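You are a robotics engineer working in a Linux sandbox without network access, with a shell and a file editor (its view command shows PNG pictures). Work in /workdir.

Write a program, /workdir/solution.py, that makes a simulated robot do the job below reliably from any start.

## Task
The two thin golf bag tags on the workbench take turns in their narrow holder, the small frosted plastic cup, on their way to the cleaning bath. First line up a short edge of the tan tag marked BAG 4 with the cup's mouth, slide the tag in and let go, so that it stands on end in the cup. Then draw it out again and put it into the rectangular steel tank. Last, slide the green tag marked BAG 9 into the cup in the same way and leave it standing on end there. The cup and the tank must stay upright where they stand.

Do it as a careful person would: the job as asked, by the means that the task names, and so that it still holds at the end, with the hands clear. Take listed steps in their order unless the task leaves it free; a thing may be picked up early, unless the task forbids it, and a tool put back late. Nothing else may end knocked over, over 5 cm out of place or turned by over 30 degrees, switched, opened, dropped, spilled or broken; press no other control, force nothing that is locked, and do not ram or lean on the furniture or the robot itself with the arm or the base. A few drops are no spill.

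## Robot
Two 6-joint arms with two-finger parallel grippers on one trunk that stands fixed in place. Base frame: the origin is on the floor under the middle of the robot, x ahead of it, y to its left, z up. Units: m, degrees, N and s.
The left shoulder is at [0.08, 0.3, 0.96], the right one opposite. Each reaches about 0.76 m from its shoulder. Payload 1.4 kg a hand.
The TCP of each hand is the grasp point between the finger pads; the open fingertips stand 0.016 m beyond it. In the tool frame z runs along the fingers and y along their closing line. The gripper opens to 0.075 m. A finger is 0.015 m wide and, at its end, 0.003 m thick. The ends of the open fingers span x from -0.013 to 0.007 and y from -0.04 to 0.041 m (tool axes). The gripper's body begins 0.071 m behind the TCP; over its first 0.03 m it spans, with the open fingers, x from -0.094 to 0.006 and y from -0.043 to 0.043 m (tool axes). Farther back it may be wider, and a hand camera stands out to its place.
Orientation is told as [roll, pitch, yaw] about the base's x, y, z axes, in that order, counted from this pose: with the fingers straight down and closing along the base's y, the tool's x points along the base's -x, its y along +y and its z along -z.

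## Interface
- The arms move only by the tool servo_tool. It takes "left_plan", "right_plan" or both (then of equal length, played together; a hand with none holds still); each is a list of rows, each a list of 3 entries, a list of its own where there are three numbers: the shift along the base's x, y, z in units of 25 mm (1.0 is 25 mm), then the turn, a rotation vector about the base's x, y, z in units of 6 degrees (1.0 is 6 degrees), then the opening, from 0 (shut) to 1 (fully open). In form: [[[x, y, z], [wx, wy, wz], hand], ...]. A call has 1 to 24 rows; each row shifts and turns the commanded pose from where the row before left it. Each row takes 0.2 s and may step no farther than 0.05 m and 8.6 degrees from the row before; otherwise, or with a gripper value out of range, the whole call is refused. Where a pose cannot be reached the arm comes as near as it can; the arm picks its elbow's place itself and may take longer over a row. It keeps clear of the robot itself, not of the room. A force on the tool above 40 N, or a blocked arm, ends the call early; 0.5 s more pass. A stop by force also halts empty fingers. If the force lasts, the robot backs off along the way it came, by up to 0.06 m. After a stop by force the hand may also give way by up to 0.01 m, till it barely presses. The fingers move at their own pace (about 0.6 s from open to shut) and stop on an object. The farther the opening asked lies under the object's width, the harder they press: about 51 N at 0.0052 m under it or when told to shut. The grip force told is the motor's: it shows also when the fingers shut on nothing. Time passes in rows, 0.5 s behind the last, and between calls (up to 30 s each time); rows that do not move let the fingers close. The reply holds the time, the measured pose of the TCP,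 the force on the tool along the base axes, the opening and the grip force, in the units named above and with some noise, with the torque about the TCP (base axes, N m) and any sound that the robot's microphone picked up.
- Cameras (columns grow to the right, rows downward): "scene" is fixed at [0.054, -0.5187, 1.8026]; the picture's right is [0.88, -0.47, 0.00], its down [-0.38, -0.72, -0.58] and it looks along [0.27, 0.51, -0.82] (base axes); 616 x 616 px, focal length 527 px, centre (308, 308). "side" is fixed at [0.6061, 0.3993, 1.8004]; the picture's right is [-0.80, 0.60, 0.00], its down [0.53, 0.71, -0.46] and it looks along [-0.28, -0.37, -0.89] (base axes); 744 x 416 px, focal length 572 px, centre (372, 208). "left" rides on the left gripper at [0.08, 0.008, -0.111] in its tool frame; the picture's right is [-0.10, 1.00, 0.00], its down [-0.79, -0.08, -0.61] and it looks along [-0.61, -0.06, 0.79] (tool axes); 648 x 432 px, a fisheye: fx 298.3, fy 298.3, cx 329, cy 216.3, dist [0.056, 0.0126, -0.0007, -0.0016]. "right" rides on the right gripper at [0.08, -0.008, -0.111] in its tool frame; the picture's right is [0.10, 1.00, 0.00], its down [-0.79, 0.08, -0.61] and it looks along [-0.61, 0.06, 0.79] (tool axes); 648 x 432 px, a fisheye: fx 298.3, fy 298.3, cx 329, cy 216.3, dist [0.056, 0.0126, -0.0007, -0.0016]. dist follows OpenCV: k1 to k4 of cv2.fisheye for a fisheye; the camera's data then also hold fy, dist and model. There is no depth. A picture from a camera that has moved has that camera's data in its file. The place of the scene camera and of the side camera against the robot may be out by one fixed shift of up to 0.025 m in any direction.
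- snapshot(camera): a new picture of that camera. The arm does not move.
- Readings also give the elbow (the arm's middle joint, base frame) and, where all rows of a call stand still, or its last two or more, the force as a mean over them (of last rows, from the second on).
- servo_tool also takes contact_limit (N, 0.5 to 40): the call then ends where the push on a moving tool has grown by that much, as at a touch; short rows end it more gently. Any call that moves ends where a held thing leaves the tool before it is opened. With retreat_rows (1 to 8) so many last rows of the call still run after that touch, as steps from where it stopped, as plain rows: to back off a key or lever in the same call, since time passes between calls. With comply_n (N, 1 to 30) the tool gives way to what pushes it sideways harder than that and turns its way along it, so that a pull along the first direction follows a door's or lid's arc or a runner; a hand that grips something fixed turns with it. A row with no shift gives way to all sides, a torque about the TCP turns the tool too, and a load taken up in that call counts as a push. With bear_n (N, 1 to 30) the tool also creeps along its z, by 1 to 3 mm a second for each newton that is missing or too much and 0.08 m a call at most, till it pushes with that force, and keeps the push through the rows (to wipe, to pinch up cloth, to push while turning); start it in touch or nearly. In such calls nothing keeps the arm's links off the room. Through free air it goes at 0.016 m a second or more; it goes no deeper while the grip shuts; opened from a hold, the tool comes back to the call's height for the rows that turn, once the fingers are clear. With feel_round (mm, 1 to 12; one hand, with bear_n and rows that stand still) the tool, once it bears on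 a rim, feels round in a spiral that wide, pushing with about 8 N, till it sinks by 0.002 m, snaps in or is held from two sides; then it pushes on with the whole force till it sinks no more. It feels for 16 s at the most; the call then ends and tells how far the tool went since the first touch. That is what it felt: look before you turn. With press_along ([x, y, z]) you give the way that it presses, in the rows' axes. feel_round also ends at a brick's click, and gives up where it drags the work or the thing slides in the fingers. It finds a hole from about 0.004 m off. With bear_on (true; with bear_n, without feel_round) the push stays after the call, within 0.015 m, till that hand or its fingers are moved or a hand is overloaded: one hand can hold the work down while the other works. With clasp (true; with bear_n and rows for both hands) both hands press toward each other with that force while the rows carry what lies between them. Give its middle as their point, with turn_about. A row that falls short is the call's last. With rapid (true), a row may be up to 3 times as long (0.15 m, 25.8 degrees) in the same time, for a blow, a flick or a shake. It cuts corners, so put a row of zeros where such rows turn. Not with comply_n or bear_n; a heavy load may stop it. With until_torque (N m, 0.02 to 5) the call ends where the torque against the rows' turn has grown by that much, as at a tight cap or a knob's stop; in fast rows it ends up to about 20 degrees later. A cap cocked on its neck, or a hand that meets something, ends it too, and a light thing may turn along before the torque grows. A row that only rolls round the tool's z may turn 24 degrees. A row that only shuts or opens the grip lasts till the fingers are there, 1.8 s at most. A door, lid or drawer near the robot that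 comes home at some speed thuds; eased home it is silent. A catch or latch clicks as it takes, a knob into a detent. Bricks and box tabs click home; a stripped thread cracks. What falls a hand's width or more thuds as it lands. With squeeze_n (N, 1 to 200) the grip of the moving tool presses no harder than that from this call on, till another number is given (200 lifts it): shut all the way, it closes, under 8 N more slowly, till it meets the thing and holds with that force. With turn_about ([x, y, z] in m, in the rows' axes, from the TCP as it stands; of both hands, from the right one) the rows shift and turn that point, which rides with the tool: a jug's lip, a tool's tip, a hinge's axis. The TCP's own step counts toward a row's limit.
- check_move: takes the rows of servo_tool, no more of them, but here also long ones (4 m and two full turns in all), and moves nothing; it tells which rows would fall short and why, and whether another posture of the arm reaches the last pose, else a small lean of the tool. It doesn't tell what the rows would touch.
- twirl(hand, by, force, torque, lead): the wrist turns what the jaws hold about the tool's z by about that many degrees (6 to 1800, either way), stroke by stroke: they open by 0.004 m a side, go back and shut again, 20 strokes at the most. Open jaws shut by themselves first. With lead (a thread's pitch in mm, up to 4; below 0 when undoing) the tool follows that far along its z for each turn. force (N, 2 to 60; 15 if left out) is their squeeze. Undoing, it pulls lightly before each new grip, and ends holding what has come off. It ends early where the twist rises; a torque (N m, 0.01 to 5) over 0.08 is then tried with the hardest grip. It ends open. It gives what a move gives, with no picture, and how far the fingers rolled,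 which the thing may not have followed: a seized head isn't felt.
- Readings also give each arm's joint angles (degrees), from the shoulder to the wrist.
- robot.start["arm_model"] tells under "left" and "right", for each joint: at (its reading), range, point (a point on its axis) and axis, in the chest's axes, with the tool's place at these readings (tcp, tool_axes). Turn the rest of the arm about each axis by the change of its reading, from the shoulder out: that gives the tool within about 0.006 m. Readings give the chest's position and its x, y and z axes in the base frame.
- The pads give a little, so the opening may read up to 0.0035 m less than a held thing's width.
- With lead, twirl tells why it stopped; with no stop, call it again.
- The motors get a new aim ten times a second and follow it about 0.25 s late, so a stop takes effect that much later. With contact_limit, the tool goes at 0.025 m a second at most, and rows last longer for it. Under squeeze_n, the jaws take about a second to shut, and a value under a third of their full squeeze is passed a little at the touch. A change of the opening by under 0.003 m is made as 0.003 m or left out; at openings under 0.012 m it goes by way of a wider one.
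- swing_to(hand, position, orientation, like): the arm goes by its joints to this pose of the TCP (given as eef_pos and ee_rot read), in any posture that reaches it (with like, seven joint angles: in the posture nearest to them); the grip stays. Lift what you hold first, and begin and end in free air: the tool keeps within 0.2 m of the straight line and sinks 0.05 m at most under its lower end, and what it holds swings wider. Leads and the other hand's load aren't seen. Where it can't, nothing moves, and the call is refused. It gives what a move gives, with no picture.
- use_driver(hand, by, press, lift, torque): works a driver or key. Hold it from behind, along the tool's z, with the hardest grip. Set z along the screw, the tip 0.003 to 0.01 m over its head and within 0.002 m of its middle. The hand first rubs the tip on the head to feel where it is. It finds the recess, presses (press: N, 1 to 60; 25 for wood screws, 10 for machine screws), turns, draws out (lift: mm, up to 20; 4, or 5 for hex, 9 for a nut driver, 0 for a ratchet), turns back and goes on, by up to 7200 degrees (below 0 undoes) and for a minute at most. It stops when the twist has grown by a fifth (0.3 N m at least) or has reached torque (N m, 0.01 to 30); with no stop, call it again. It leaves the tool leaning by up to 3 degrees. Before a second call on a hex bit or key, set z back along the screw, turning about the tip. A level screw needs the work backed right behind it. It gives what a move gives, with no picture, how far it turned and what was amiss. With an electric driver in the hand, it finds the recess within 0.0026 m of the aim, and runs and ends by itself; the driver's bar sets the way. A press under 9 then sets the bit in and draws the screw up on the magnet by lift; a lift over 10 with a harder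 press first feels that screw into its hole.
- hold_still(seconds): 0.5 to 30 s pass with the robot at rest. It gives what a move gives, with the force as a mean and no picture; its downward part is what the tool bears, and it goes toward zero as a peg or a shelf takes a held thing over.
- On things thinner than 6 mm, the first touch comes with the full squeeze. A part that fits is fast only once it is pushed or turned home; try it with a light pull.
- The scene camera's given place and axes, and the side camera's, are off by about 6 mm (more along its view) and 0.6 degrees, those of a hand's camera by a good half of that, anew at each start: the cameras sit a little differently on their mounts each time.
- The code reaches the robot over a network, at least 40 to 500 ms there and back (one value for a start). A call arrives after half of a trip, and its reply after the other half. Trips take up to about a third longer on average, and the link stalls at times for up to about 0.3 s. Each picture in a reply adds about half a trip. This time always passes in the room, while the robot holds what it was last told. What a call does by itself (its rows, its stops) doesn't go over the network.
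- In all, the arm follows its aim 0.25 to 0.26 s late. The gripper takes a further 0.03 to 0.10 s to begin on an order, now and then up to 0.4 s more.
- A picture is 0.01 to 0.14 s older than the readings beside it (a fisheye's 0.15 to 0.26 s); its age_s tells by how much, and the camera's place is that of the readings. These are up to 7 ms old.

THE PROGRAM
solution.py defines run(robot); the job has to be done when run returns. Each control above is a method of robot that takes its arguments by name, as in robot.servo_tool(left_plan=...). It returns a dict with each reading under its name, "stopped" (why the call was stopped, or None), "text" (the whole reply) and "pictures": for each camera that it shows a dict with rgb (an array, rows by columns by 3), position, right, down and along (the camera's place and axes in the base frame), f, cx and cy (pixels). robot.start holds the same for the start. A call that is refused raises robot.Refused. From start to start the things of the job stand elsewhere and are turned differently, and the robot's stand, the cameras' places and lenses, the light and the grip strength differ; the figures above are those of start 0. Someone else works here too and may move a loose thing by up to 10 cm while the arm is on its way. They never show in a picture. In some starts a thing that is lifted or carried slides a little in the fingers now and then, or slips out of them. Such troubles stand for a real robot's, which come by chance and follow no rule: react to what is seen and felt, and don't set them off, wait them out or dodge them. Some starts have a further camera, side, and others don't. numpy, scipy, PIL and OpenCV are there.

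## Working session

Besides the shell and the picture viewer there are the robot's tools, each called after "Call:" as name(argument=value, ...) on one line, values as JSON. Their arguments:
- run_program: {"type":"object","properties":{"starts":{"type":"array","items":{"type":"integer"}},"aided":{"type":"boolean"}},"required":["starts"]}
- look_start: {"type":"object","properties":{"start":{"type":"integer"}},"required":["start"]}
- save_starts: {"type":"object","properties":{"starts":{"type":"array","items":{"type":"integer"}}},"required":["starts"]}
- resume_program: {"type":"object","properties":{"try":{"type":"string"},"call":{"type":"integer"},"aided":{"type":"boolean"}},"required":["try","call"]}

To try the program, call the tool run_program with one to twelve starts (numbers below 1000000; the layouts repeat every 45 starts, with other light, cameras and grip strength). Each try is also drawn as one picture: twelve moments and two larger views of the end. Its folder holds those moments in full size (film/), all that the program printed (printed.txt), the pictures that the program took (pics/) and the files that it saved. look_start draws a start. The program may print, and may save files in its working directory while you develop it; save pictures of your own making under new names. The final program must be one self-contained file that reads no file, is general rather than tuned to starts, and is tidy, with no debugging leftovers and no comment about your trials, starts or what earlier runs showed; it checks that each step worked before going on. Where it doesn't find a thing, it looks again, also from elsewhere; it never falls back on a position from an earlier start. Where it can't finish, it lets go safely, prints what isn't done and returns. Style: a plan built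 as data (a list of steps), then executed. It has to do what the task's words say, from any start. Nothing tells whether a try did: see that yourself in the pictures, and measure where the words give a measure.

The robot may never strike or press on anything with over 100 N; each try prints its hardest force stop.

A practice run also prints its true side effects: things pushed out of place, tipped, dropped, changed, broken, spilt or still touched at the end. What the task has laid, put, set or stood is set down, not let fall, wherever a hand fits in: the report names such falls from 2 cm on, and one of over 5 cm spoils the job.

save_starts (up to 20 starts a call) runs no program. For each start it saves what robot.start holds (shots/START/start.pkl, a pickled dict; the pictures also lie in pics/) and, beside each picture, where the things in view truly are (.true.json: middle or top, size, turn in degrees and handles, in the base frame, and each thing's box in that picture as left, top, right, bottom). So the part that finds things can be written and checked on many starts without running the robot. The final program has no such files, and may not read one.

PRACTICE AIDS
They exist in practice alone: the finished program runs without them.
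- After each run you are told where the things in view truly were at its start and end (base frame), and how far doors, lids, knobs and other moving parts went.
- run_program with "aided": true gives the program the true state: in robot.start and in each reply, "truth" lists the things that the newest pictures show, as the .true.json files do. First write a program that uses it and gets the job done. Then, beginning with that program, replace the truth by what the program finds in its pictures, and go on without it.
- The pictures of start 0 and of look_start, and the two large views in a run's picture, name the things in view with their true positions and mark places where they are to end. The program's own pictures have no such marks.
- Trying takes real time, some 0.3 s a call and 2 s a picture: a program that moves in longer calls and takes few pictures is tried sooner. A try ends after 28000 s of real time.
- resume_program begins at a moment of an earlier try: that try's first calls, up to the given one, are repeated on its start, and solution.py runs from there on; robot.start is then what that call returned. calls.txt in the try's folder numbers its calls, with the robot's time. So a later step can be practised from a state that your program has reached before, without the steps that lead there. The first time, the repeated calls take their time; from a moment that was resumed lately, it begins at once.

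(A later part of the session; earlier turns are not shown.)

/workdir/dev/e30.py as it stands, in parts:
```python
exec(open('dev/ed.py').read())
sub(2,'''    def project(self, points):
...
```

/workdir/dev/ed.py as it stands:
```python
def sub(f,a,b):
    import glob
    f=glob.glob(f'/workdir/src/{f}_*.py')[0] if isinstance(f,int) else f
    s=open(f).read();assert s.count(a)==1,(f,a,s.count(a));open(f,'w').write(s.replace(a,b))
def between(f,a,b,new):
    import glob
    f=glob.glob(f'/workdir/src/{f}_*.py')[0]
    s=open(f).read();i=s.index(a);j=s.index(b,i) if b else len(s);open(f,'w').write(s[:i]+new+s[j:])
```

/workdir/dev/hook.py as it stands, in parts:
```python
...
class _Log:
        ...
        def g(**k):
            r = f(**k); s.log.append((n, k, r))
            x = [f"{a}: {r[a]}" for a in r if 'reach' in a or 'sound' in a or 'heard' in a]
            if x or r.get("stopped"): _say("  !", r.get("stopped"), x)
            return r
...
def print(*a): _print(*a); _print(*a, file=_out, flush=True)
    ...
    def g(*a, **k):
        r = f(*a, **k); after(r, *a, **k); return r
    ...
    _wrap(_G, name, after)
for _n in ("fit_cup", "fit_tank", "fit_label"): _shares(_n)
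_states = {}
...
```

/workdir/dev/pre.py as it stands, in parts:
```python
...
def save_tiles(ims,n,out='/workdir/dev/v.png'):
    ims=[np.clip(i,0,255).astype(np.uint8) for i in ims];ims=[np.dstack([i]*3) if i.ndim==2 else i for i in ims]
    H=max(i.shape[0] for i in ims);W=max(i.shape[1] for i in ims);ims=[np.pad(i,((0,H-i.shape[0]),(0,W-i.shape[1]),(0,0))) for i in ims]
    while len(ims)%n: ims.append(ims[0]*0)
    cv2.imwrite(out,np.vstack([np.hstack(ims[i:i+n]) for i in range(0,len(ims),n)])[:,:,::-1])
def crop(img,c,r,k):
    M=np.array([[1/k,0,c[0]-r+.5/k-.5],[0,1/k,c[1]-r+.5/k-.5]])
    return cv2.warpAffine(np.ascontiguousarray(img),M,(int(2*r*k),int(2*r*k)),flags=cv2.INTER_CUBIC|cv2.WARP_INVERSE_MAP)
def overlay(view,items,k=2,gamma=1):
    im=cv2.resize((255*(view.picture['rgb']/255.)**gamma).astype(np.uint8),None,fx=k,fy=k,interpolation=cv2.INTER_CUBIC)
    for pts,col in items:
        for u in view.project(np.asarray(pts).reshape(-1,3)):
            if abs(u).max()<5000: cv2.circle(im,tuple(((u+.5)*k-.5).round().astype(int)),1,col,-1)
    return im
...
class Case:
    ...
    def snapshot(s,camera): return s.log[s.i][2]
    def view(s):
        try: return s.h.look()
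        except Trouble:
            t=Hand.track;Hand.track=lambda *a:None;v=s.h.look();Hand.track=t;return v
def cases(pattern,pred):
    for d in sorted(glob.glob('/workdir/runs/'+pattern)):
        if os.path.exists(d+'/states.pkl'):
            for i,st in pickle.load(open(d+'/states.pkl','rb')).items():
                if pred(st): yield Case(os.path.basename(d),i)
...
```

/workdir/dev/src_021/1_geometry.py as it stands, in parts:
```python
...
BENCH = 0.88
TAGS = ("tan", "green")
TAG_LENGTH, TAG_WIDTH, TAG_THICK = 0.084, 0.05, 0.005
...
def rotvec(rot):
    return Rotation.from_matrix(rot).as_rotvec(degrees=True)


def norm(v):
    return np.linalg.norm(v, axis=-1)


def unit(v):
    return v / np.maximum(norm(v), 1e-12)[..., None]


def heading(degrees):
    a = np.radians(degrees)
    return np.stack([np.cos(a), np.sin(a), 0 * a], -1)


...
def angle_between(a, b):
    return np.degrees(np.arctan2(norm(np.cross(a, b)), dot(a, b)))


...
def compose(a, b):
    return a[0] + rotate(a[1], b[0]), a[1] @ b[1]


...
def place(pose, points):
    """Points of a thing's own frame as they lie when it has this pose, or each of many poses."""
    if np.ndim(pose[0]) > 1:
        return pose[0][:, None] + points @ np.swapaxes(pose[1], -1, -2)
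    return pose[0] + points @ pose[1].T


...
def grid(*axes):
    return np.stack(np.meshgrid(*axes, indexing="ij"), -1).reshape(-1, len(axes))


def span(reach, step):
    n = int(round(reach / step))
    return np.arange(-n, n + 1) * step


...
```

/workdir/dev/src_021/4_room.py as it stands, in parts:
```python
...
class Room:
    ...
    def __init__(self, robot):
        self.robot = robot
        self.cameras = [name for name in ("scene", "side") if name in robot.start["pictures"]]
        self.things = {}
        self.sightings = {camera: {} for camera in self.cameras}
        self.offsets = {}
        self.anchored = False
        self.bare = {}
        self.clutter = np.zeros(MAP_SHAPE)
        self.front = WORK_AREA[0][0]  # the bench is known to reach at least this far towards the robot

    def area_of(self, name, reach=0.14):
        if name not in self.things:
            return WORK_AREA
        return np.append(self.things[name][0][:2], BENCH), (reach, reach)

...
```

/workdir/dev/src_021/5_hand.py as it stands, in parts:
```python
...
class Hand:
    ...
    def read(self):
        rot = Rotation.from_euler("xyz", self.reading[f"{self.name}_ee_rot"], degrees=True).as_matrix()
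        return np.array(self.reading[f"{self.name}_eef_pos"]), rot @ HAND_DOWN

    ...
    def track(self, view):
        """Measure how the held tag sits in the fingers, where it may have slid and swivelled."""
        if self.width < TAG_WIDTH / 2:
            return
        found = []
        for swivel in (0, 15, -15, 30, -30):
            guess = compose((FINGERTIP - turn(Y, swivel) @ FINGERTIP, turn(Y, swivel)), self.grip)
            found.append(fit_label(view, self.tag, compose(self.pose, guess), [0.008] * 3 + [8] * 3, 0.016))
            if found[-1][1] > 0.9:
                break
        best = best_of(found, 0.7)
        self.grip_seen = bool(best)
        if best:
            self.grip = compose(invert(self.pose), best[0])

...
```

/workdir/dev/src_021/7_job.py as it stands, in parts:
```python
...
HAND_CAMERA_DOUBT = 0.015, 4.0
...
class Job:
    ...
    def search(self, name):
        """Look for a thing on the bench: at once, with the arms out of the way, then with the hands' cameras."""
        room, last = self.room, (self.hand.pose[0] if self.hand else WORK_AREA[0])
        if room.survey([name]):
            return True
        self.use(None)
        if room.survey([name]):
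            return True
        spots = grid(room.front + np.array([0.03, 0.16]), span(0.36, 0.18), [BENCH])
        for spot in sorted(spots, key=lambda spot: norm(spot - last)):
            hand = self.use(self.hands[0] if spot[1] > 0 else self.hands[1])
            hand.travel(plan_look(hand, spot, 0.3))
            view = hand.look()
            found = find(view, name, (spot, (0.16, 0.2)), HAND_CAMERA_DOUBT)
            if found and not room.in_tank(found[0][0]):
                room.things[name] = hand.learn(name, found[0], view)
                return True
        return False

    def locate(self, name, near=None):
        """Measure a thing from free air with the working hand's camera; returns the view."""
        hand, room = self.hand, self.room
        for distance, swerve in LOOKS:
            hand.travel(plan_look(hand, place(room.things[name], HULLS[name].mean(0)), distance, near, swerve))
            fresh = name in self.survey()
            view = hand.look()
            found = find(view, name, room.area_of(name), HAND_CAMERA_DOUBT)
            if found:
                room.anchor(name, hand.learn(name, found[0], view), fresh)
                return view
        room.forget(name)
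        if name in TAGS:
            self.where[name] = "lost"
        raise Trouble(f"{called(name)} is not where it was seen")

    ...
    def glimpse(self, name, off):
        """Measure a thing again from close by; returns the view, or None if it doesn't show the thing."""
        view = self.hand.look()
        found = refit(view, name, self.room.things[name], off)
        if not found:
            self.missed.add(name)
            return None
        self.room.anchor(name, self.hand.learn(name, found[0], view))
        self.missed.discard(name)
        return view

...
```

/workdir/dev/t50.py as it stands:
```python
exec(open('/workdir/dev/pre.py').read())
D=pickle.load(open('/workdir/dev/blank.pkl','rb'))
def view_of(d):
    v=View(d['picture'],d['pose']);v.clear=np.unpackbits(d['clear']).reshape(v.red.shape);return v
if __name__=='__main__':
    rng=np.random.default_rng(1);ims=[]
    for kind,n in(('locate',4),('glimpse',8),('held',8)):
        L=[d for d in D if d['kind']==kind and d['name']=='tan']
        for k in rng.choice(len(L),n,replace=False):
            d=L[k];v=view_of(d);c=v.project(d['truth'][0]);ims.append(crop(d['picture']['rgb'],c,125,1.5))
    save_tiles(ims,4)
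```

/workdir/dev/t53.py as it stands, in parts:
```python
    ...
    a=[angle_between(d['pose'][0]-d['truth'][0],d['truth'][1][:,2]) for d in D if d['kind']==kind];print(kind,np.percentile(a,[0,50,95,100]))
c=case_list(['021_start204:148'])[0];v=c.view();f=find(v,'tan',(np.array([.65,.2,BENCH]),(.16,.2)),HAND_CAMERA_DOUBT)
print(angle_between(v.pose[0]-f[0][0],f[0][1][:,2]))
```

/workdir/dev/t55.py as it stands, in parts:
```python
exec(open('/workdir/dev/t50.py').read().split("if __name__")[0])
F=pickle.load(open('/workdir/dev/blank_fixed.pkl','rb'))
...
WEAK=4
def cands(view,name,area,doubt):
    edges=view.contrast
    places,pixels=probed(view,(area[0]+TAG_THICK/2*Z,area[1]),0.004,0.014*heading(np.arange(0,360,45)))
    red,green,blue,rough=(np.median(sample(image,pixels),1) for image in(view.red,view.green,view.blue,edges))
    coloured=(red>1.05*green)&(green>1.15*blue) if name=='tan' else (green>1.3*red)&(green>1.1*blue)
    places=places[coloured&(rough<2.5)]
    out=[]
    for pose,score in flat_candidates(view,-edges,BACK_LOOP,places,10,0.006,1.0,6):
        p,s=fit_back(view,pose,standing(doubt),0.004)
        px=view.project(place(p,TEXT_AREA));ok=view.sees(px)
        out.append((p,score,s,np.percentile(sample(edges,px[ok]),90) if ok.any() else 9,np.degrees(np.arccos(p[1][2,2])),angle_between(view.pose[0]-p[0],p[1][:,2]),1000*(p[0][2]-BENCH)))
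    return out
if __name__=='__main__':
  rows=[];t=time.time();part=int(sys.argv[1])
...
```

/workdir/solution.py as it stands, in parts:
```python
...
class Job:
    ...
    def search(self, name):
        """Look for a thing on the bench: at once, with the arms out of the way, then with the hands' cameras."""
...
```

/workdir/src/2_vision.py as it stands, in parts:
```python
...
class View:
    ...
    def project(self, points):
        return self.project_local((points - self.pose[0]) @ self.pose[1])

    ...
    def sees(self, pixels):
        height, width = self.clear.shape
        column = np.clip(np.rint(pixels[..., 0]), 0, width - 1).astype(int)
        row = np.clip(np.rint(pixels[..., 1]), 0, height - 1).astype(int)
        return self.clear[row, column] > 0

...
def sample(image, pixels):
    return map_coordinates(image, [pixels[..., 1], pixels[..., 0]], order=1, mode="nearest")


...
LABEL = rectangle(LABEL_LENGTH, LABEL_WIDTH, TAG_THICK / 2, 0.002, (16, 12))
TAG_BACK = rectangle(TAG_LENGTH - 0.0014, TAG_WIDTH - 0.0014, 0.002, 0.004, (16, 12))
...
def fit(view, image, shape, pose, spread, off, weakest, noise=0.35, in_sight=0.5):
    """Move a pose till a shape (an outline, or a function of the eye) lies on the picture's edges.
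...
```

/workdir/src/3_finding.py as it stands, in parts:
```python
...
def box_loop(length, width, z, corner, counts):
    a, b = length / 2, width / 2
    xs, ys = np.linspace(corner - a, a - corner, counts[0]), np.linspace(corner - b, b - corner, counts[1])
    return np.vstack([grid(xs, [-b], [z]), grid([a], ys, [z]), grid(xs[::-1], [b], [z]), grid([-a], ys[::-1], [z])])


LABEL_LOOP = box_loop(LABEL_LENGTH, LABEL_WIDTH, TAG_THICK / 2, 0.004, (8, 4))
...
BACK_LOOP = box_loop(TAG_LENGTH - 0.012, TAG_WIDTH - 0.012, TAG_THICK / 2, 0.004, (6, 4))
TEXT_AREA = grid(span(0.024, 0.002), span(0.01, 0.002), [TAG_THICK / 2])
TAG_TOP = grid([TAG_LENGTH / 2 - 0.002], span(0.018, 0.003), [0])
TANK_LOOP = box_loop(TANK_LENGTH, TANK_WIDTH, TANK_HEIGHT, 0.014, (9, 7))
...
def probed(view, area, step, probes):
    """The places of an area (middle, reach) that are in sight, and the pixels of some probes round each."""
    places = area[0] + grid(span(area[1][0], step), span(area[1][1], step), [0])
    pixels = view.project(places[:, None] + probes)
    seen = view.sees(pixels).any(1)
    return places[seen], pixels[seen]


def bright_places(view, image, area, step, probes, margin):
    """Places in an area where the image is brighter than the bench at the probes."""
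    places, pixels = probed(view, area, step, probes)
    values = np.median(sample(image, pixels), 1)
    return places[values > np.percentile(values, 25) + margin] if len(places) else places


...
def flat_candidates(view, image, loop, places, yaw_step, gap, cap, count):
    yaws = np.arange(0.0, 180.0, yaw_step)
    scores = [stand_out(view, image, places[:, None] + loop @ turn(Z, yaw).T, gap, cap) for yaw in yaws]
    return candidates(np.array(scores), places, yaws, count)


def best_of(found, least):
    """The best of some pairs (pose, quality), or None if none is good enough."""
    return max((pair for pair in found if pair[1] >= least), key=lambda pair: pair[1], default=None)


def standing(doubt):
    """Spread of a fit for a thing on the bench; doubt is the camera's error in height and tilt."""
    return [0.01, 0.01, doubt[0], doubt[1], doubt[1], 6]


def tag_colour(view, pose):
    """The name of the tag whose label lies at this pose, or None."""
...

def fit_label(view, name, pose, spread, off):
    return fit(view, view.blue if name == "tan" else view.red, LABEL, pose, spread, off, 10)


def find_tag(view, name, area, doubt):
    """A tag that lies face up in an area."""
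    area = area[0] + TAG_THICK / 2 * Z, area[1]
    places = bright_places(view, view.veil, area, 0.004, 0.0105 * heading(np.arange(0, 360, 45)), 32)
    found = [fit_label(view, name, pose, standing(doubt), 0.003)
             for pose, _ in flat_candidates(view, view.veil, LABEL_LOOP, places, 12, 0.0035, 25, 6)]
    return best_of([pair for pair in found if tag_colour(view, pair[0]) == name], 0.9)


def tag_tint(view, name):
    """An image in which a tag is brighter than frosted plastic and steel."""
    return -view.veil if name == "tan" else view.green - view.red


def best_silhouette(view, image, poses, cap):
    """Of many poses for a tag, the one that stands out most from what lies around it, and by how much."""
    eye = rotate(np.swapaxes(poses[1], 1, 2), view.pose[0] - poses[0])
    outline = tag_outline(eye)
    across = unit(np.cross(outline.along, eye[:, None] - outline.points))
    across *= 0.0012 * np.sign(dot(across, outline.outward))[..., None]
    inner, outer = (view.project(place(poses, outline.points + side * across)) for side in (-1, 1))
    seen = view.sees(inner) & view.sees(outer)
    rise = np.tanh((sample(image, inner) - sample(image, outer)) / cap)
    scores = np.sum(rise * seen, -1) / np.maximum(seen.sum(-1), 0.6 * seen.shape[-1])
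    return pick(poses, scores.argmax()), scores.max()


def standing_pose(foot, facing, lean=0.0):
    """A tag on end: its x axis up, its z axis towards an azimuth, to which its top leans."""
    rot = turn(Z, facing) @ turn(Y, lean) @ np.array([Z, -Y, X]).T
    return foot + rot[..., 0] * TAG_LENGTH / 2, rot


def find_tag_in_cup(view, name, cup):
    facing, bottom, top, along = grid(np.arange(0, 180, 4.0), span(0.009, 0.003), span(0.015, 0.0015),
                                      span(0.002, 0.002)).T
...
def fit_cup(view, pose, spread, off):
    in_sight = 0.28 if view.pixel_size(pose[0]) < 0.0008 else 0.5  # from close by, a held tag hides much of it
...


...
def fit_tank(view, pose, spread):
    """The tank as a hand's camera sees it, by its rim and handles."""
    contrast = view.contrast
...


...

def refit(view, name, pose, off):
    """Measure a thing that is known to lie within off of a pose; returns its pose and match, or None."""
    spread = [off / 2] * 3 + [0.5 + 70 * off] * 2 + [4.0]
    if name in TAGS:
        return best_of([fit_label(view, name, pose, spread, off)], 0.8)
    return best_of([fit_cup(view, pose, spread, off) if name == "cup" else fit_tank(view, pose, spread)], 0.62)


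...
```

```bash
cd /workdir && cat > dev/t56.py <<'E'
exec(open('/workdir/dev/t55.py').read().split("def cands")[0])
def tint(view,name): return 100*np.log(view.red+20) if name=='tan' else 100*np.log((view.green+20)/(view.red+20))
BACK_AREA=grid(span(.036,.003),span(.018,.003),[TAG_THICK/2])
def cands(view,name,area,doubt):
    edges=view.contrast
    places,pixels=probed(view,(area[0]+TAG_THICK/2*Z,area[1]),0.004,0.014*heading(np.arange(0,360,45)))
    red,green,blue=(np.median(sample(image,pixels),1) for image in(view.red,view.green,view.blue))
    coloured=(red>1.05*green)&(green>1.15*blue) if name=='tan' else (green>1.3*red)&(green>1.1*blue)
    places=places[coloured]
    out=[];im=tint(view,name)
    for pose,score in flat_candidates(view,im,box_loop(TAG_LENGTH,TAG_WIDTH,0,.004,(8,5)),places,10,0.003,6,6):
        p,s=fit(view,im,TAG_BACK,pose,standing(doubt),0.004,4,noise=.35)
        px=view.project(place(p,BACK_AREA));ok=view.sees(px)
        out.append((p,score,s,np.percentile(sample(edges,px[ok]),50) if ok.any() else 9,np.degrees(np.arccos(p[1][2,2])),angle_between(view.pose[0]-p[0],p[1][:,2]),1000*(p[0][2]-BENCH)))
    return out
exec("if __name__"+open('/workdir/dev/t55.py').read().split("if __name__")[2])
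E
export OMP_NUM_THREADS=1; (python dev/t56.py 0 > dev/o0.txt & python dev/t56.py 1 > dev/o1.txt; wait); cat dev/o0.txt dev/o1.txt
```

```text
no candidate 4scene tan
no candidate 20scene tan
no candidate 24scene tan
no candidate 28scene tan
no candidate 36scene green
no candidate 40scene tan
no candidate 48scene tan
93.95509147644043
True tan 9
[[ 0.851  0.857  1.048  0.171 20.995 -6.773]
 [ 0.852  0.943  1.077  0.354 26.314 -6.599]
 [ 0.925  0.982  1.383  0.958 29.51   3.009]
 [ 0.988  1.     1.466  1.126 47.516  8.535]
 [ 1.     1.     1.487  1.425 50.161 12.9  ]]
True green 14
[[ 0.54   1.     1.262  0.252 18.86  -5.067]
 [ 1.     1.     1.495  0.407 21.933 -2.429]
 [ 1.     1.     1.944  1.112 32.932  9.21 ]
 [ 1.     1.     2.313  1.49  49.81  15.749]
 [ 1.     1.     2.405  1.707 50.077 17.827]]
False tan 81
[[  0.75    0.321   1.228   0.137  12.477 -47.294]
 [  0.771   0.488   1.618   0.419  29.314 -16.533]
 [  0.821   0.714   2.742   1.533  41.256   4.811]
 [  0.908   0.839   4.667   4.232  52.644  37.9  ]
 [  1.      0.982   6.496   7.799  54.962  61.566]]
False green 34
[[  0.403   0.25    1.296   0.022  17.891 -10.797]
 [  0.45    0.394   1.724   0.046  24.27   -4.903]
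 [  0.507   0.482   2.546   0.508  39.191   2.87 ]
 [  0.811   0.727   3.922   1.491  46.942  11.124]
 [  0.944   0.821   8.05    2.692  54.332  14.709]]
no candidate 8side tan
no candidate 8side green
no candidate 12side tan
no candidate 20side tan
no candidate 20side green
no candidate 24side tan
no candidate 32side tan
no candidate 40side tan
no candidate 48side tan
no candidate 56side tan
102.19717383384705
True tan 6
[[  0.816   0.857   1.195   0.233  22.13  -13.089]
 [  0.848   0.893   1.223   0.248  22.528  -9.38 ]
 [  0.926   1.      1.336   0.53   26.43   -1.343]
 [  0.979   1.      1.982   1.189  31.147  10.963]
 [  1.      1.      2.125   1.573  34.559  12.613]]
True green 11
[[ 0.509  1.     1.643  0.112 14.417 -0.242]
 [ 1.     1.     1.971  0.398 20.981 -0.197]
 [ 1.     1.     2.119  0.997 25.848  2.579]
 [ 1.     1.     2.354  1.487 30.562 17.391]
 [ 1.     1.     2.424  2.357 41.016 25.761]]
False tan 84
[[  0.754   0.429   1.407   0.027  11.34  -52.365]
 [  0.803   0.555   2.134   0.306  27.294 -15.018]
 [  0.855   0.768   2.945   1.422  43.832   6.369]
 [  0.938   0.906   4.965   3.102  51.141  36.341]
 [  1.      0.982   6.907   7.096  61.16   85.088]]
False green 39
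[[  0.416   0.339   1.628   0.011  15.456 -21.417]
 [  0.434   0.389   2.029   0.044  21.441 -11.383]
 [  0.507   0.464   2.801   0.395  33.586   1.85 ]
 [  0.639   0.611   6.21    1.675  40.588  15.347]
 [  0.794   1.     11.493   2.774  44.97   26.958]]
```

```bash
cd /workdir && cat > dev/t57.py <<'E'
exec(open('/workdir/dev/t55.py').read().split("def cands")[0])
def tint(view,name): return 100*np.log(view.red+20) if name=='tan' else 100*np.log((view.green+20)/(view.red+20))
BACK_AREA=grid(span(.036,.003),span(.018,.003),[TAG_THICK/2])
def cands(view,name,area,doubt):
    edges=view.contrast
    places,pixels=probed(view,(area[0]+TAG_THICK/2*Z,area[1]),0.004,0.014*heading(np.arange(0,360,45)))
    red,green,blue,rough=(np.median(sample(image,pixels),1) for image in(view.red,view.green,view.blue,edges))
    coloured=(red>1.05*green)&(green>1.15*blue) if name=='tan' else (green>1.3*red)&(green>1.1*blue)
    places=places[coloured&(rough<3)]
    out=[];tones=view.tones
    for pose,score in flat_candidates(view,-edges,BACK_LOOP,places,10,0.006,1.0,6):
        p,s=fit(view,tones,TAG_BACK,pose,standing(doubt),0.004,4,noise=.35,in_sight=.8)
        s2=fit(view,tint(view,name),TAG_BACK,p,np.array(standing(doubt))/3,0.001,4,noise=.35,in_sight=.8)[1]
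        px=view.project(place(p,BACK_AREA));ok=view.sees(px)
        out.append((p,score,s,s2,np.percentile(sample(edges,px[ok]),75) if ok.any() else 9,np.degrees(np.arccos(p[1][2,2])),angle_between(view.pose[0]-p[0],p[1][:,2]),1000*(p[0][2]-BENCH)))
    return out
def items(part):
    if part==0:
        for d in [d for d in D if d['kind']=='locate' and d['name']=='tan'][::2]: yield d['id'],view_of(d),d['truth'][0],d['truth'][0]*[1,1,0]+BENCH*Z
    else:
        for c in cases('021_start204',lambda st:st['by'][0][0]=='search'):
            if c.i<125:
                v=c.view();ray=v.pose[1]@unit(np.array([0,-.38,1]));m=v.pose[0]+ray*(BENCH-v.pose[0][2])/ray[2]
                yield c.name,v,np.array([.529,-.119,.886]),m
if __name__=='__main__':
  rows=[];t=time.time();part=int(sys.argv[1]);ims=[]
  for id,v,truth,mid in items(part):
        hit=False
        for p,*f in cands(v,'tan',(mid,(.16,.2)),HAND_CAMERA_DOUBT):
            good=norm(p[0]-truth)<.03
            hit|=good;rows.append((id,'tan',good,p[0],*f))
            if good and part or not good and f[1]>.8 or good and f[1]<.95: 
                print(id,good,p[0],np.array(f));im=overlay(v,[(place(p,TAG_BACK.points),(255,0,0))],k=2);ims.append(crop(im,v.project(p[0])*2,120,1))
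        if not hit and not part: print('no candidate',id)
  print(time.time()-t)
  for good in(True,False):
        a=np.array([r[4:] for r in rows if r[2]==good])
        if len(a): print(good,len(a));print(np.percentile(a,[0,10,50,90,100],0))
  if ims: save_tiles(ims[:24],6,f'/workdir/dev/v{part}.png')
E
export OMP_NUM_THREADS=1; (python dev/t57.py 0 > dev/o0.txt 2>&1 & python dev/t57.py 1 > dev/o1.txt 2>&1; wait); cat dev/o0.txt dev/o1.txt
```

```text
016_start104:6 False [ 0.679 -0.192  0.862] [  0.715   0.804   0.464   2.158   1.416  56.859 -18.141]
016_start104:6 False [0.655 0.047 0.888] [ 0.685  0.826  0.246  2.397  6.408 65.987  7.703]
016_start122:5 False [ 0.24  -0.026  0.882] [ 0.934  0.804  0.786  2.127  5.283 44.205  2.193]
016_start122:5 False [ 0.209 -0.094  0.881] [ 0.705  0.804  0.518  3.501  3.123 40.648  1.211]
016_start122:5 False [ 0.193 -0.023  0.874] [ 0.642  0.911  0.964  3.429  4.912 45.921 -6.382]
016_start125:26 False [ 0.524 -0.435  0.898] [ 0.681  0.839  0.5    2.108  7.886 61.748 18.09 ]
016_start133:26 False [ 0.431 -0.076  0.906] [ 0.754  0.893  0.339  1.634  2.525 42.596 26.303]
020_start135:4 False [0.218 0.024 0.873] [ 0.9    0.911  0.821  3.134 10.3   25.099 -7.354]
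020_start135:4 False [0.22  0.059 0.889] [ 0.643  0.812  0.761  3.564  5.352 25.746  8.566]
020_start59:9 False [ 0.67  -0.192  0.867] [  0.673   0.804   0.482   2.475   4.31   59.525 -13.07 ]
021_start185:5 False [0.221 0.031 0.881] [ 0.76   0.913  0.8    3.715 17.298 24.395  0.787]
021_start191:5 False [0.207 0.083 0.892] [ 0.649  0.821  0.607  3.532  2.862 52.536 11.721]
021_start205:5 False [ 0.268 -0.191  0.868] [  0.803   0.811   0.358   2.507   5.462  24.7   -11.922]
35.4394052028656
True 28
[[  0.736   0.982   0.768   0.804   0.162  34.004 -10.979]
 [  0.962   1.      0.946   0.855   0.749  35.257  -0.793]
 [  0.993   1.      1.      1.056   1.372  36.49    2.568]
 [  1.      1.      1.      1.357   4.213  46.598   8.514]
 [  1.      1.      1.      1.539   6.606  48.828  11.264]]
False 140
[[  0.557   0.268   0.022   1.303   0.392  18.623 -18.141]
 [  0.621   0.431   0.196   1.727   2.746  29.904  -4.95 ]
 [  0.691   0.607   0.379   2.485   7.208  49.285   9.133]
 [  0.804   0.786   0.58    3.639  15.066  60.094  31.229]
 [  0.934   0.913   0.964   5.874  21.892  66.567  40.734]]
021_start204:28 True [ 0.507 -0.122  0.893] [ 0.929  0.737  0.737  1.323  3.337 47.503 13.051]
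021_start204:30 True [ 0.512 -0.121  0.891] [ 0.996  1.     1.     1.043  4.677 42.335 10.828]
021_start204:30 False [ 0.639 -0.34   0.868] [  0.792   0.875   0.5     3.253   9.279  48.09  -12.359]
021_start204:32 True [ 0.506 -0.116  0.89 ] [ 1.     1.     1.     0.836  4.316 39.397  9.622]
021_start204:34 True [ 0.51  -0.116  0.89 ] [ 0.983  0.871  0.871  0.787  4.09  32.542  9.532]
021_start204:41 False [0.259 0.066 0.895] [ 0.668  0.826  0.67   3.908  2.804 38.287 15.014]
021_start204:44 False [0.632 0.349 0.872] [ 0.799  0.839  0.661  1.793  1.082 53.654 -7.756]
021_start204:75 True [ 0.508 -0.116  0.889] [ 1.     1.     1.     0.875  4.444 40.273  8.855]
021_start204:78 True [ 0.508 -0.124  0.891] [ 0.786  0.737  0.737  1.413  3.882 47.131 10.503]
021_start204:81 True [ 0.511 -0.114  0.888] [ 0.857  0.714  0.714  0.763  4.616 28.902  8.476]
021_start204:87 True [ 0.511 -0.119  0.888] [ 1.     1.     1.     1.12   4.466 43.092  7.545]
021_start204:96 False [ 0.628 -0.369  0.875] [ 0.884  0.839  0.429  2.058  1.013 47.723 -4.602]
23.385184288024902
True 8
[[ 0.786  0.714  0.714  0.763  3.337 28.902  7.545]
 [ 0.836  0.73   0.73   0.779  3.718 31.45   8.197]
 [ 0.99   0.935  0.935  0.959  4.38  41.304  9.577]
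 [ 1.     1.     1.     1.35   4.634 47.243 11.495]
 [ 1.     1.     1.     1.413  4.677 47.503 13.051]]
False 112
[[  0.629   0.339   0.      1.334   1.013  21.131 -17.122]
 [  0.672   0.446   0.216   1.618   2.51   35.142  -3.967]
 [  0.746   0.625   0.429   2.403   6.891  48.225  10.879]
 [  0.846   0.75    0.607   3.461  13.604  56.953  26.219]
 [  0.956   0.875   0.804   6.828  23.363  67.085  57.83 ]]
```

```bash
cd /workdir && cat > dev/e31.py <<'E'
exec(open('dev/ed.py').read())
between(3,'def fit_label','def tag_tint','''def fit_label(view, name, pose, spread, off):
    return fit(view, view.blue if name == "tan" else view.red, LABEL, pose, spread, off, 10)


def fit_back(view, pose, spread, off, in_sight=0.5):
    pose, share = fit(view, view.tones, TAG_BACK, pose, spread, off, 4, noise=0.4, in_sight=in_sight)
    return pose, share**2  # plain edges match by chance more easily than a label's


def fit_tag(view, name, pose, spread, off, either_side):
    pose_and_share = fit_label(view, name, pose, spread, off)
    return fit_back(view, pose, spread, off) if either_side and pose_and_share[1] < 0.8 else pose_and_share


def faces_camera(view, pose):
    return angle_between(view.pose[0] - pose[0], pose[1][:, 2]) < 65


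def find_label(view, name, area, doubt):
    """A tag that lies face up in an area."""
    places = bright_places(view, view.veil, area, 0.004, 0.0105 * heading(np.arange(0, 360, 45)), 32)
    found = [fit_label(view, name, pose, standing(doubt), 0.003)
             for pose, _ in flat_candidates(view, view.veil, LABEL_LOOP, places, 12, 0.0035, 25, 6)]
    return best_of([pair for pair in found if tag_colour(view, pair[0]) == name and faces_camera(view, pair[0])], 0.9)


def find_back(view, name, area, doubt):
    """A tag that lies face down in an area: a plain patch of its colour with an edge all round."""
    edges = view.contrast
    places, pixels = probed(view, area, 0.004, 0.014 * heading(np.arange(0, 360, 45)))
    red, green, blue = (np.median(sample(image, pixels), 1) for image in (view.red, view.green, view.blue))
    coloured = (green > 1.1 * blue) & (red > 1.05 * green if name == "tan" else green > 1.3 * red)
    found = [fit_back(view, pose, standing(doubt), 0.004, in_sight=0.8)
             for pose, _ in flat_candidates(view, -edges, BACK_LOOP, places[coloured], 10, 0.006, 1, 6)]
    return best_of([(pose, match) for pose, match in found if faces_camera(view, pose)
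                    and np.median(sample(edges, view.project(place(pose, TEXT_AREA)))) < PLAIN[name]], 0.88)


''')
sub(3,'''TAG_TOP = ''','''PLAIN = {"tan": 2.0, "green": 3.0}  # the most contrast that the grain of a picture gives a tag's back
TAG_TOP = ''')
between(3,'def refit',None,'''def refit(view, name, pose, off, either_side=False):
    """Measure a thing that is known to lie within off of a pose; returns its pose and match, or None."""
    spread = [off / 2] * 3 + [0.5 + 70 * off] * 2 + [4.0]
    if name in TAGS:
        return best_of([fit_tag(view, name, pose, spread, off, either_side)], 0.8)
    return best_of([fit_cup(view, pose, spread, off) if name == "cup" else fit_tank(view, pose, spread)], 0.62)


def find(view, name, area, doubt, either_side=False):
    """A thing's pose and how well it matched, or None."""
    if name not in TAGS:
        return {"cup": find_cup, "tank": find_tank}[name](view, area, doubt)
    area = area[0] + TAG_THICK / 2 * Z, area[1]
    return find_label(view, name, area, doubt) or (find_back(view, name, area, doubt) if either_side else None)
''')
sub(4,'''        self.things = {}
''','''        self.things = {}
        self.overturned = set()  # the tags that may lie face down
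''')
sub(5,'''            found.append(fit_label(view, self.tag, compose(self.pose, guess), [0.008] * 3 + [8] * 3, 0.016))
''','''            found.append(fit_tag(view, self.tag, compose(self.pose, guess), [0.008] * 3 + [8] * 3, 0.016,
                                 self.tag in self.room.overturned))
''')
sub(7,'''        spots = grid(''','''        room.overturned |= {name} & set(TAGS)
        spots = grid(''')
sub(7,'''(spot, (0.16, 0.2)), HAND_CAMERA_DOUBT)''','''(spot, (0.16, 0.2)), HAND_CAMERA_DOUBT, name in room.overturned)''')
sub(7,'''room.area_of(name), HAND_CAMERA_DOUBT)''','''room.area_of(name), HAND_CAMERA_DOUBT, name in room.overturned)''')
sub(7,'''self.room.things[name], off)''','''self.room.things[name], off, name in self.room.overturned)''')
E
python dev/e31.py && sed -i 's/grip=st\[.grip.\],robot=s,room=None)/grip=st["grip"],robot=s,room=type("R",(),{"overturned":set()}))/' dev/pre.py && cat > dev/t58.py <<'E'
exec(open('/workdir/dev/t50.py').read().split("if __name__")[0])
name=sys.argv[1];R={}
for k,d in enumerate(D):
    if d['name']!=name or d['kind']!='locate' and k%3: continue
    v=view_of(d);t=d['truth']
    if d['kind']=='held': f=best_of([fit_back(v,d['prior'],[.008]*3+[8]*3,.016)],0)
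    elif d['kind']=='glimpse': f=fit_back(v,d['prior'],[.0125]*3+[2.2]*2+[4],.02)
    else:
        area=(t[0]*[1,1,0]+BENCH*Z+[.03,.02,0],(.14,.14))
        f=find(v,name,area,HAND_CAMERA_DOUBT,True)
        if find_label(v,name,area,HAND_CAMERA_DOUBT): print('label?',d['id'])
        o='green' if name=='tan' else 'tan';g=find_back(v,o,(area[0],(.16,.2)),HAND_CAMERA_DOUBT)
        if g: print('false',o,d['id'],g[0][0],g[1])
    if not f: print('none',d['id'],d['kind'],np.median(sample(v.contrast,v.project(place(t,TEXT_AREA)))));continue
    p,s=f;e=(p[0]-t[0])@t[1]*1000;r=rotvec(t[1].T@p[1]);r[2]=(r[2]+90)%180-90
    if norm(r)>90: r*=0
    R.setdefault(d['kind'],[]).append([*e,*r,s])
np.set_printoptions(precision=2)
for k,a in sorted(R.items()):
    a=np.array(a);print(name,k,len(a),'med',np.median(a,0),'p95',np.percentile(abs(a[:,:6]),95,0),'share',np.percentile(a[:,6],[0,5,20]),'bad',int((norm(a[:,:3])>4).sum()))
E
export OMP_NUM_THREADS=1; (python dev/t58.py tan > dev/o0.txt 2>&1 & python dev/t58.py green > dev/o1.txt 2>&1; wait); cat dev/o0.txt dev/o1.txt
```

```text
tan glimpse 51 med [ 0.15  0.06 -0.39 -0.16 -0.31 -0.    1.  ] p95 [0.98 0.5  1.54 1.15 2.68 0.4 ] share [0.83 0.88 0.93] bad 0
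tan held 30 med [-0.03  0.    0.04 -0.57  0.71  0.01  0.96] p95 [1.48 0.61 1.31 4.35 7.12 0.62] share [0.8  0.85 0.92] bad 0
tan locate 55 med [ 0.24  0.03 -1.36 -0.15 -0.28 -0.    1.  ] p95 [2.35 1.56 4.98 1.2  1.45 0.68] share [0.93 1.   1.  ] bad 7
false tan 016_start112:137 [ 0.6   -0.052  0.882] 0.9130864197530865
false tan 021_start207:119 [ 0.65  -0.496  0.881] 0.9149338374291116
false tan 021_start210:105 [ 0.637 -0.213  0.891] 0.8957270408163265
green glimpse 53 med [-0.   -0.01 -0.92 -0.15 -0.19  0.01  1.  ] p95 [1.78 1.07 2.73 2.49 6.04 0.75] share [0.77 0.96 1.  ] bad 2
green held 19 med [ 0.03 -0.12 -0.34 -0.36  0.14  0.05  1.  ] p95 [1.   0.32 1.07 1.55 3.21 0.58] share [0.93 0.93 1.  ] bad 0
green locate 56 med [-0.    0.4  -1.62 -0.6  -0.24  0.06  1.  ] p95 [2.59 2.85 5.18 1.36 1.32 0.76] share [1. 1. 1.] bad 9
```

```bash
cd /workdir && sed -i 's/< PLAIN\[name\]\], 0.88)/< PLAIN[name]], 0.92)/' src/3_finding.py && sed -i 's/for _n in ("fit_cup", "fit_tank", "fit_label")/for _n in ("fit_cup", "fit_tank", "fit_tag")/' dev/hook.py && cat dev/build.sh dev/noside.py && sh dev/build.sh && python -c "import ast;ast.parse(open('solution.py').read())" && grep -h "route gaps" runs/021_*/trace.txt | python -c "
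import sys,re,numpy as np
rows=[]
for l in sys.stdin:
    m=re.search(r'gaps \[(.*?)\] bench (\S+)( tag x (\S+))?',l);g=[float(x) for x in m.group(1).split()];rows.append((*g,float(m.group(2)),float(m.group(4) or 9),l.strip()))
print(len(rows))
for r in sorted(rows,key=lambda r:r[1])[:14]: print(r[-1])
print('dips');
for r in sorted([r for r in rows if r[1]<min(r[0],r[2],30)-2],key=lambda r:r[1])[:10]: print(r[-1])
print('bench',sorted(r[3] for r in rows)[:6],'tagx',sorted(r[4] for r in rows)[:8])
"
```

```text
#!/bin/sh
cd /workdir; cat src/*.py "$@" dev/hook.py > solution.py; python3 -c "import ast;ast.parse(open('solution.py').read())"
NO_SIDE = True
383
[59]   route gaps [ 6.   6.  15.5] bench 97.2 tag x 0.493 lifts [5. 0.]
[42]   route gaps [ 8.1  8.1 15.5] bench 98.2 tag x 0.534 lifts [5. 0.]
[103]   route gaps [10.4 10.4 32.5] bench 100.4 tag x 0.399 lifts [5. 5.]
[70]   route gaps [10.7 10.7 32.5] bench 100.7 tag x 0.402 lifts [5. 0.]
[98]   route gaps [11.6 11.6 32.5] bench 101.5 tag x 0.373 lifts [ 5. 10.]
[70]   route gaps [13.1 13.1 32.5] bench 101.5 tag x 0.394 lifts [5. 0.]
[114]   route gaps [14.2 14.2 32.5] bench 101.5 tag x 0.404 lifts [ 5. 10.]
[66]   route gaps [14.9 14.9 32.5] bench 101.5 tag x 0.428 lifts [5. 0.]
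[23]   route gaps [29.2 15.5 15.5] bench 105.1 tag x 0.425 lifts [0. 5.]
[107]   route gaps [16.2 15.5 15.5] bench 102.9 tag x 0.427 lifts [5. 0.]
[43]   route gaps [22.6 15.5 15.5] bench 104.7 tag x 0.478 lifts [5. 0.]
[152]   route gaps [29.4 15.5 15.5] bench 106.9 tag x 0.475 lifts [0. 5.]
[22]   route gaps [29.6 15.5 15.5] bench 105.7 tag x 0.475 lifts [0. 5.]
[135]   route gaps [25.5 15.5 15.5] bench 105.7 tag x 0.462 lifts [0. 5.]
dips
bench [33.0, 33.5, 33.7, 34.4, 34.7, 34.9] tagx [0.331, 0.335, 0.336, 0.355, 0.368, 0.373, 0.379, 0.382]
```

Call:
run_program(starts=[204])

```text
start 204: the program ran to its end; ended at 365 s after 188 calls; force stops 0; side effects: none; picture: runs/022_start204/film.png
truly, at the start (base frame, m): bag tag middle [0.475, -0.17, 0.882], turned -78.0 degrees; dosing cup top [0.455, 0.001, 0.884], turned 28.0 degrees; ultrasonic pot top [0.405, 0.197, 0.884], turned 59.0 degrees; bag tag middle [0.489, -0.301, 0.882], turned -100.0 degrees; screw of the shaft vise middle [0.29, -0.57, 0.961], turned to 0.0 degrees (shut 0.0, open 2880.0); lift-out tank of the ultrasonic bath middle [0.405, 0.197, 0.93], turned 59.0 degrees; jaw of the shaft vise middle [0.419, -0.57, 0.944], slid to 0.0 (shut 0.0, open 0.048); wooden shoe brush middle [0.57, 0.3, 0.899], turned -90.0 degrees; red ball marker middle [0.52, -0.374, 0.882], turned 90.0 degrees; trolley battery middle [0.57, 0.505, 0.955], turned -90.0 degrees; clear dosing cup middle [0.455, 0.001, 0.925], turned 28.0 degrees; blow button of the air compressor middle [0.615, -0.365, 0.932], slid to -0.0 (shut 0.0, open 0.003)
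truly, at the end (base frame, m): bag tag middle [0.383, 0.185, 0.905], turned 76.0 degrees; dosing cup top [0.456, -0.001, 0.884], turned 28.0 degrees; ultrasonic pot top [0.405, 0.197, 0.884], turned 59.0 degrees; bag tag middle [0.457, -0.002, 0.926], turned -145.0 degrees; screw of the shaft vise middle [0.29, -0.57, 0.961], turned to 0.0 degrees (shut 0.0, open 2880.0); jaw of the shaft vise middle [0.419, -0.57, 0.944], slid to 0.0 (shut 0.0, open 0.048); trolley battery middle [0.57, 0.505, 0.955], turned -90.0 degrees; red ball marker middle [0.52, -0.374, 0.882], turned 90.0 degrees; lift-out tank of the ultrasonic bath middle [0.405, 0.197, 0.93], turned 59.0 degrees; trolley battery middle [0.57, 0.675, 0.955], turned -90.0 degrees
truly, parts that move: screw of the shaft vise turns from 0 (shut) to 2880 (open) degrees: 0 at the start, 0 to 0 on the way, 0 at the end; jaw of the shaft vise slides from 0 (shut) to 48 (open) mm: 0 at the start, 0 to 0 on the way, 0 at the end; blow button of the air compressor slides from 0 (shut) to 3 (open) mm: -0 at the start, -0 to -0 on the way, -0 at the end; black tees drawer of the parts cabinet slides from 0 (shut) to 110 (open) mm: 0 at the start, 0 to 0 on the way, 0 at the end; orange tees drawer of the parts cabinet slides from 0 (shut) to 110 (open) mm: 0 at the start, 0 to 0 on the way, 0 at the end
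pick up the tan tag
  trouble: the tan tag is not seen under the hand
  stock tan bench at call 13
pick up the tan tag
stand the tan tag in the cup
  trouble: the right arm stopped: stopped in row 5 (right hand): the held thing left the tool; the commanded pose is now the measured one
  stock tan bench at call 42
pick up the tan tag
stand the tan tag in the cup
draw the tan tag out of the cup
put the tan tag into the tank
  trouble: the tank is not seen under the hand
  stock tan faces at call 116
put the tan tag into the tank
pick up the green tag
stand the green tag in the cup
Done.
calls 188 cpu 97
```

```bash
cd /workdir && sed -n 14,100p runs/022_start204/trace.txt | cut -c1-150 | grep -v "route gaps\|choose"; grep -n "tank is not seen" -B12 -A14 runs/022_start204/trace.txt | cut -c1-150| grep -v "route gaps\|choose"
```

```text
[6]   travel r [ 475.8 -207.7  947. ] az -79 tilt -20 slack 10 miss [-1.   0.4  2.8]
[7]    fit_tag 1.00
[7]   learn tan [ 460.7 -170.9  880.6] yaw -79 lean [ 0.5 -1. ] off [-0.   0.2  1.1  2.6 -0.1  0. ]
[9]   move r [ 468.6 -212.3  913.3] miss [-0.5  0.3 -1.2] [-0.   0.1 -0. ] F [0.1, 0.2, -0.6]
[10]    fit_tag 0.14
  trouble: the tan tag is not seen under the hand
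[13]   survey {'tan': (474, -111)}
  stock tan bench at call 13
pick up the tan tag
[14]   travel r [ 422.1 -123.5 1026.7] az 24 tilt 20 slack 20 miss [ 0.2  0.2 -3.8]
[16]   survey {'tan': (474, -115), 'green': (474, -302)}
[17]   find tan 1.0
[17]   learn tan [ 472.8 -112.8  882.9] yaw 101 lean [ 0.2 -1.1] off [ 0.1  0.2  1.1  3.  -0.  -0.1]
[18]   travel r [ 481.1 -154.1  947.6] az -79 tilt -20 slack 12 miss [-0.5  0.8  2.6]
[19]    fit_tag 1.00
[19]   learn tan [ 473.1 -114.2  881.2] yaw -79 lean [ 0.5 -0.8] off [ 0.1  0.1  1.1  3.2 -0.1 -0.1]
[21]   move r [ 481.5 -155.5  913.9] miss [-1.9 -0.8 -1.8] [-0.2  0.4 -0.1] F [3.1, -0.3, 1.4]
[22]    fit_tag 1.00
[22]   learn tan [ 472.7 -114.4  881.7] yaw -79 lean [ 0.1 -0.4] off [ 0.1  0.1  1.1  3.3 -0.1 -0.2]
[25]   move r [ 480.9 -155.7  903.4] miss [-1.2 -0.1 -2.2] [-0.1  0.3  0. ] F [1.0, 0.6, 1.6]
[26]    fit_tag 1.00
[26]   learn tan [ 472.5 -114.1  881.6] yaw -79 lean [-0.1 -0.5] off [ 0.1  0.1  1.1  3.4 -0.1 -0.3]
[27]   move r [ 480.7 -155.4  893.8] miss [0.9 0.3 1.9] [-0.  -0.3  0. ] F [1.5, -0.6, 2.8]
[28]   opening 0 0.0487
[30]    fit_tag 1.00
[30]   grip [35.2 -0.2 28.3] [-0.2 -0.2 -0.5] w 0.0487
stand the tan tag in the cup
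[32]   survey {'green': (472, -301), 'cup': (440, -1), 'tank': (389, 199)}
[33]    fit_tag 1.00
[33]   grip [35.2 -0.2 28.3] [-0.1 -0.3 -0.5] w 0.0487
[34]   ! stopped in row 5 (right hand): the held thing left the tool; the commanded pose is now the measured one []
  trouble: the right arm stopped: stopped in row 5 (right hand): the held thing left the tool; the commanded pose is now the measured one
[35]   opening 0.012 0.012
[38]   survey {}
[40]   travel r [ 200. -520. 1130.] az -55 tilt 30 slack 11 miss [ 2.9 -1.3  0.2]
[42]   survey {'tan': (504, -140)}
  stock tan bench at call 42
pick up the tan tag
[43]   travel r [ 452.1 -147.9 1026.7] az 20 tilt 20 slack 19 miss [-1.9 -0.7  1.8]
[45]   survey {'tan': (504, -140), 'green': (472, -301), 'tank': (390, 199)}
[46]   find tan 1.0
[46]   learn tan [ 502.6 -139.6  883.1] yaw 73 lean [-0.4  0. ] off [ 0.1  0.1  1.1  3.3 -0.  -0.7]
[47]   travel r [ 490.4 -179.9  947.8] az -107 tilt -20 slack 7 miss [1.3 0.9 5.2]
[48]    fit_tag 1.00
[48]   learn tan [ 504.4 -141.2  881.6] yaw -106 lean [-0.1 -0.2] off [ 0.1  0.   1.2  3.4  0.  -0.3]
[49]   move r [ 492.7 -181.6  914.3] miss [0.3 0.1 0.6] [ 0.1 -0.2  0. ] F [2.5, -0.1, 0.9]
[50]    fit_tag 1.00
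[50]   learn tan [ 504.1 -141.   881.4] yaw -106 lean [-0.  -0.1] off [ 0.1  0.   1.1  3.4  0.  -0.3]
[52]   move r [ 492.5 -181.4  903.1] miss [-0.4 -0.9 -0.7] [-0.1  0.2 -0. ] F [-1.5, 0.3, -1.4]
[53]    fit_tag 1.00
[53]   learn tan [ 504.2 -141.3  882. ] yaw -106 lean [-0.2 -0.3] off [ 0.1  0.   1.1  3.4  0.1 -0.3]
[54]   move r [ 492.5 -181.8  894.3] miss [ 0.8 -0.1  1.6] [ 0.  -0.4 -0. ] F [-0.1, -0.7, 2.0]
[55]   opening 0 0.0487
[57]    fit_tag 1.00
[57]   grip [34.9  0.3 28.1] [-0.9 -0.2  0.1] w 0.0487
stand the tan tag in the cup
[59]   survey {'green': (471, -302), 'cup': (437, 0), 'tank': (388, 199)}
[60]    fit_tag 1.00
[60]   grip [34.9  0.3 28. ] [-0.7 -0.3  0.2] w 0.0487
[62]   travel r [ 461.6  -70.2 1072.4] az 54 tilt 70 slack 56 miss [-0.8 -1.   1.4]
[64]   move r [ 461.6  -70.2 1072.4] miss [ 0.3 -0.5  0.2] [-0.1  0.3 -0.2] F [-0.8, -0.8, -3.2]
[65]    fit_tag 1.00
[65]   grip [34.8  0.3 28.1] [-0.7  0.6  0.1] w 0.0487
[65]    fit_cup 0.93
[65]   learn cup [432.9   0.2 881.4] yaw 0 lean [0.4 1.1] off [0.1 0.  1.2 3.5 0.1 0.3]
[66]   travel r [ 418.6  -20.2 1073.6] az 54 tilt 71 slack 62 miss [-1.  -1.4  1.9]
[68]   move r [ 418.6  -20.2 1061.6] miss [ 0.1 -0.9  0.2] [ 0.   0.2 -0.1] F [0.6, -1.4, 0.4]
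154-[108]   move l [ 446.2    5.6 1006.3] miss [-1.1  0.2  2.7] [ 0.   0.2 -0. ] F [-0.4, 0.2, -2.7]
155-[109]   move l [ 446.2    5.6 1071.3] miss [-1.5  0.5  0.3] [ 0.   0.2 -0.1] F [-3.4, 3.5, -3.5]
156-put the tan tag into the tank
158-[110]   travel r [ 200. -520. 1130.] az -55 tilt 30 slack 11 miss [ 1.7 -0.   0.2]
159-[112]   survey {'green': (481, -295), 'cup': (447, 5)}
162-[113]   travel l [ 420.3  195.  1068.6] az -6 tilt 30 slack 25 miss [-0.8 -1.6  0.9]
163-[114]   move l [ 420.3  195.  1048.6] miss [-1.3 -0.3 -1.2] [-0.1 -0.1 -0.2] F [4.0, -1.2, 2.5]
164-[115]   grip [22.7  0.6 31.7] [ 74.3 -23.7  52.3] w 0.0041
165-[115]    fit_tank 0.49
166:  trouble: the tank is not seen under the hand
167-  stock tan faces at call 116
168-put the tan tag into the tank
170-[117]   travel r [ 200. -520. 1130.] az -55 tilt 30 slack 11 miss [ 1.6 -0.   0.2]
173-[118]   travel l [ 350.6  209.9 1095.9] az -16 tilt 20 slack 7 miss [ 3.  -0.6 -2.2]
174-[120]   survey {'green': (481, -295), 'cup': (447, 5), 'tank': (398, 206)}
175-[121]   grip [22.7  0.6 31.7] [ 74.3 -23.7  52.3] w 0.0041
176-[121]   find tank 0.88
177-[121]   learn tank [399.8 202.2 880. ] yaw 59 lean [0.6 2. ] off [ 0.   0.6  0.7  1.4  1.2 -2.7]
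180-[122]   travel l [ 403.1  199.9 1068.6] az -26 tilt 30 slack 25 miss [-2.2 -0.9  0.6]
```

```bash
cd /workdir && sed -n 18,30p runs/021_start204/calls.txt | cut -c1-140; cat > dev/resume.py <<'E'

_plain_run = run
def run(robot):
    class Shim:
        Refused = robot.Refused
        def __getattr__(s, n): return getattr(robot, n)
    pictures = {}
    for camera in ("scene", "side", "left", "right"):
        try: pictures.update(robot.snapshot(camera=camera)["pictures"])
        except Exception: pass
    shim = Shim(); shim.start = {**robot.hold_still(seconds=0.5), "pictures": pictures}
    _plain_run(shim)
E
sh dev/build.sh dev/resume.py
```

```text
18 47.7 s snapshot
19 53.0 s servo_tool
20 54.6 s servo_tool
21 55.0 s snapshot
22 55.5 s snapshot
23 59.7 s swing_to
24 64.2 s servo_tool
25 64.6 s snapshot
26 65.1 s snapshot
27 71.4 s servo_tool
28 71.7 s snapshot
29 74.1 s servo_tool
30 74.4 s snapshot
```

Call:
resume_program(try="021_start204", call=24)

```text
start 204: the program ran to its end; ended at 423 s after 178 calls; force stops 0; side effects: none; picture: runs/023_start204/film.png
truly, at the start (base frame, m): bag tag middle [0.475, -0.17, 0.882], turned -78.0 degrees; dosing cup top [0.455, 0.001, 0.884], turned 28.0 degrees; ultrasonic pot top [0.405, 0.197, 0.884], turned 59.0 degrees; bag tag middle [0.489, -0.301, 0.882], turned -100.0 degrees; screw of the shaft vise middle [0.29, -0.57, 0.961], turned to 0.0 degrees (shut 0.0, open 2880.0); lift-out tank of the ultrasonic bath middle [0.405, 0.197, 0.93], turned 59.0 degrees; jaw of the shaft vise middle [0.419, -0.57, 0.944], slid to 0.0 (shut 0.0, open 0.048); wooden shoe brush middle [0.57, 0.3, 0.899], turned -90.0 degrees; red ball marker middle [0.52, -0.374, 0.882], turned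 90.0 degrees; trolley battery middle [0.57, 0.505, 0.955], turned -90.0 degrees; clear dosing cup middle [0.455, 0.001, 0.925], turned 28.0 degrees; blow button of the air compressor middle [0.615, -0.365, 0.932], slid to -0.0 (shut 0.0, open 0.003)
truly, at the end (base frame, m): dosing cup top [0.456, 0.001, 0.884], turned 28.0 degrees; ultrasonic pot top [0.405, 0.197, 0.884], turned 59.0 degrees; bag tag middle [0.454, 0.0, 0.926], turned -142.0 degrees; screw of the shaft vise middle [0.29, -0.57, 0.961], turned to 0.0 degrees (shut 0.0, open 2880.0); jaw of the shaft vise middle [0.419, -0.57, 0.944], slid to 0.0 (shut 0.0, open 0.048); trolley battery middle [0.57, 0.505, 0.955], turned -90.0 degrees; red ball marker middle [0.52, -0.374, 0.882], turned 90.0 degrees; lift-out tank of the ultrasonic bath middle [0.405, 0.197, 0.93], turned 59.0 degrees; trolley battery middle [0.57, 0.675, 0.955], turned -90.0 degrees
truly, parts that move: screw of the shaft vise turns from 0 (shut) to 2880 (open) degrees: 0 at the start, 0 to 0 on the way, 0 at the end; jaw of the shaft vise slides from 0 (shut) to 48 (open) mm: 0 at the start, 0 to 0 on the way, 0 at the end; blow button of the air compressor slides from 0 (shut) to 3 (open) mm: -0 at the start, -0 to -0 on the way, -0 at the end; orange tees drawer of the parts cabinet slides from 0 (shut) to 110 (open) mm: 0 at the start, 0 to 0 on the way, 0 at the end
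pick up the tan tag
stand the tan tag in the cup
draw the tan tag out of the cup
put the tan tag into the tank
pick up the green tag
stand the green tag in the cup
Done.
calls 178 cpu 110
```

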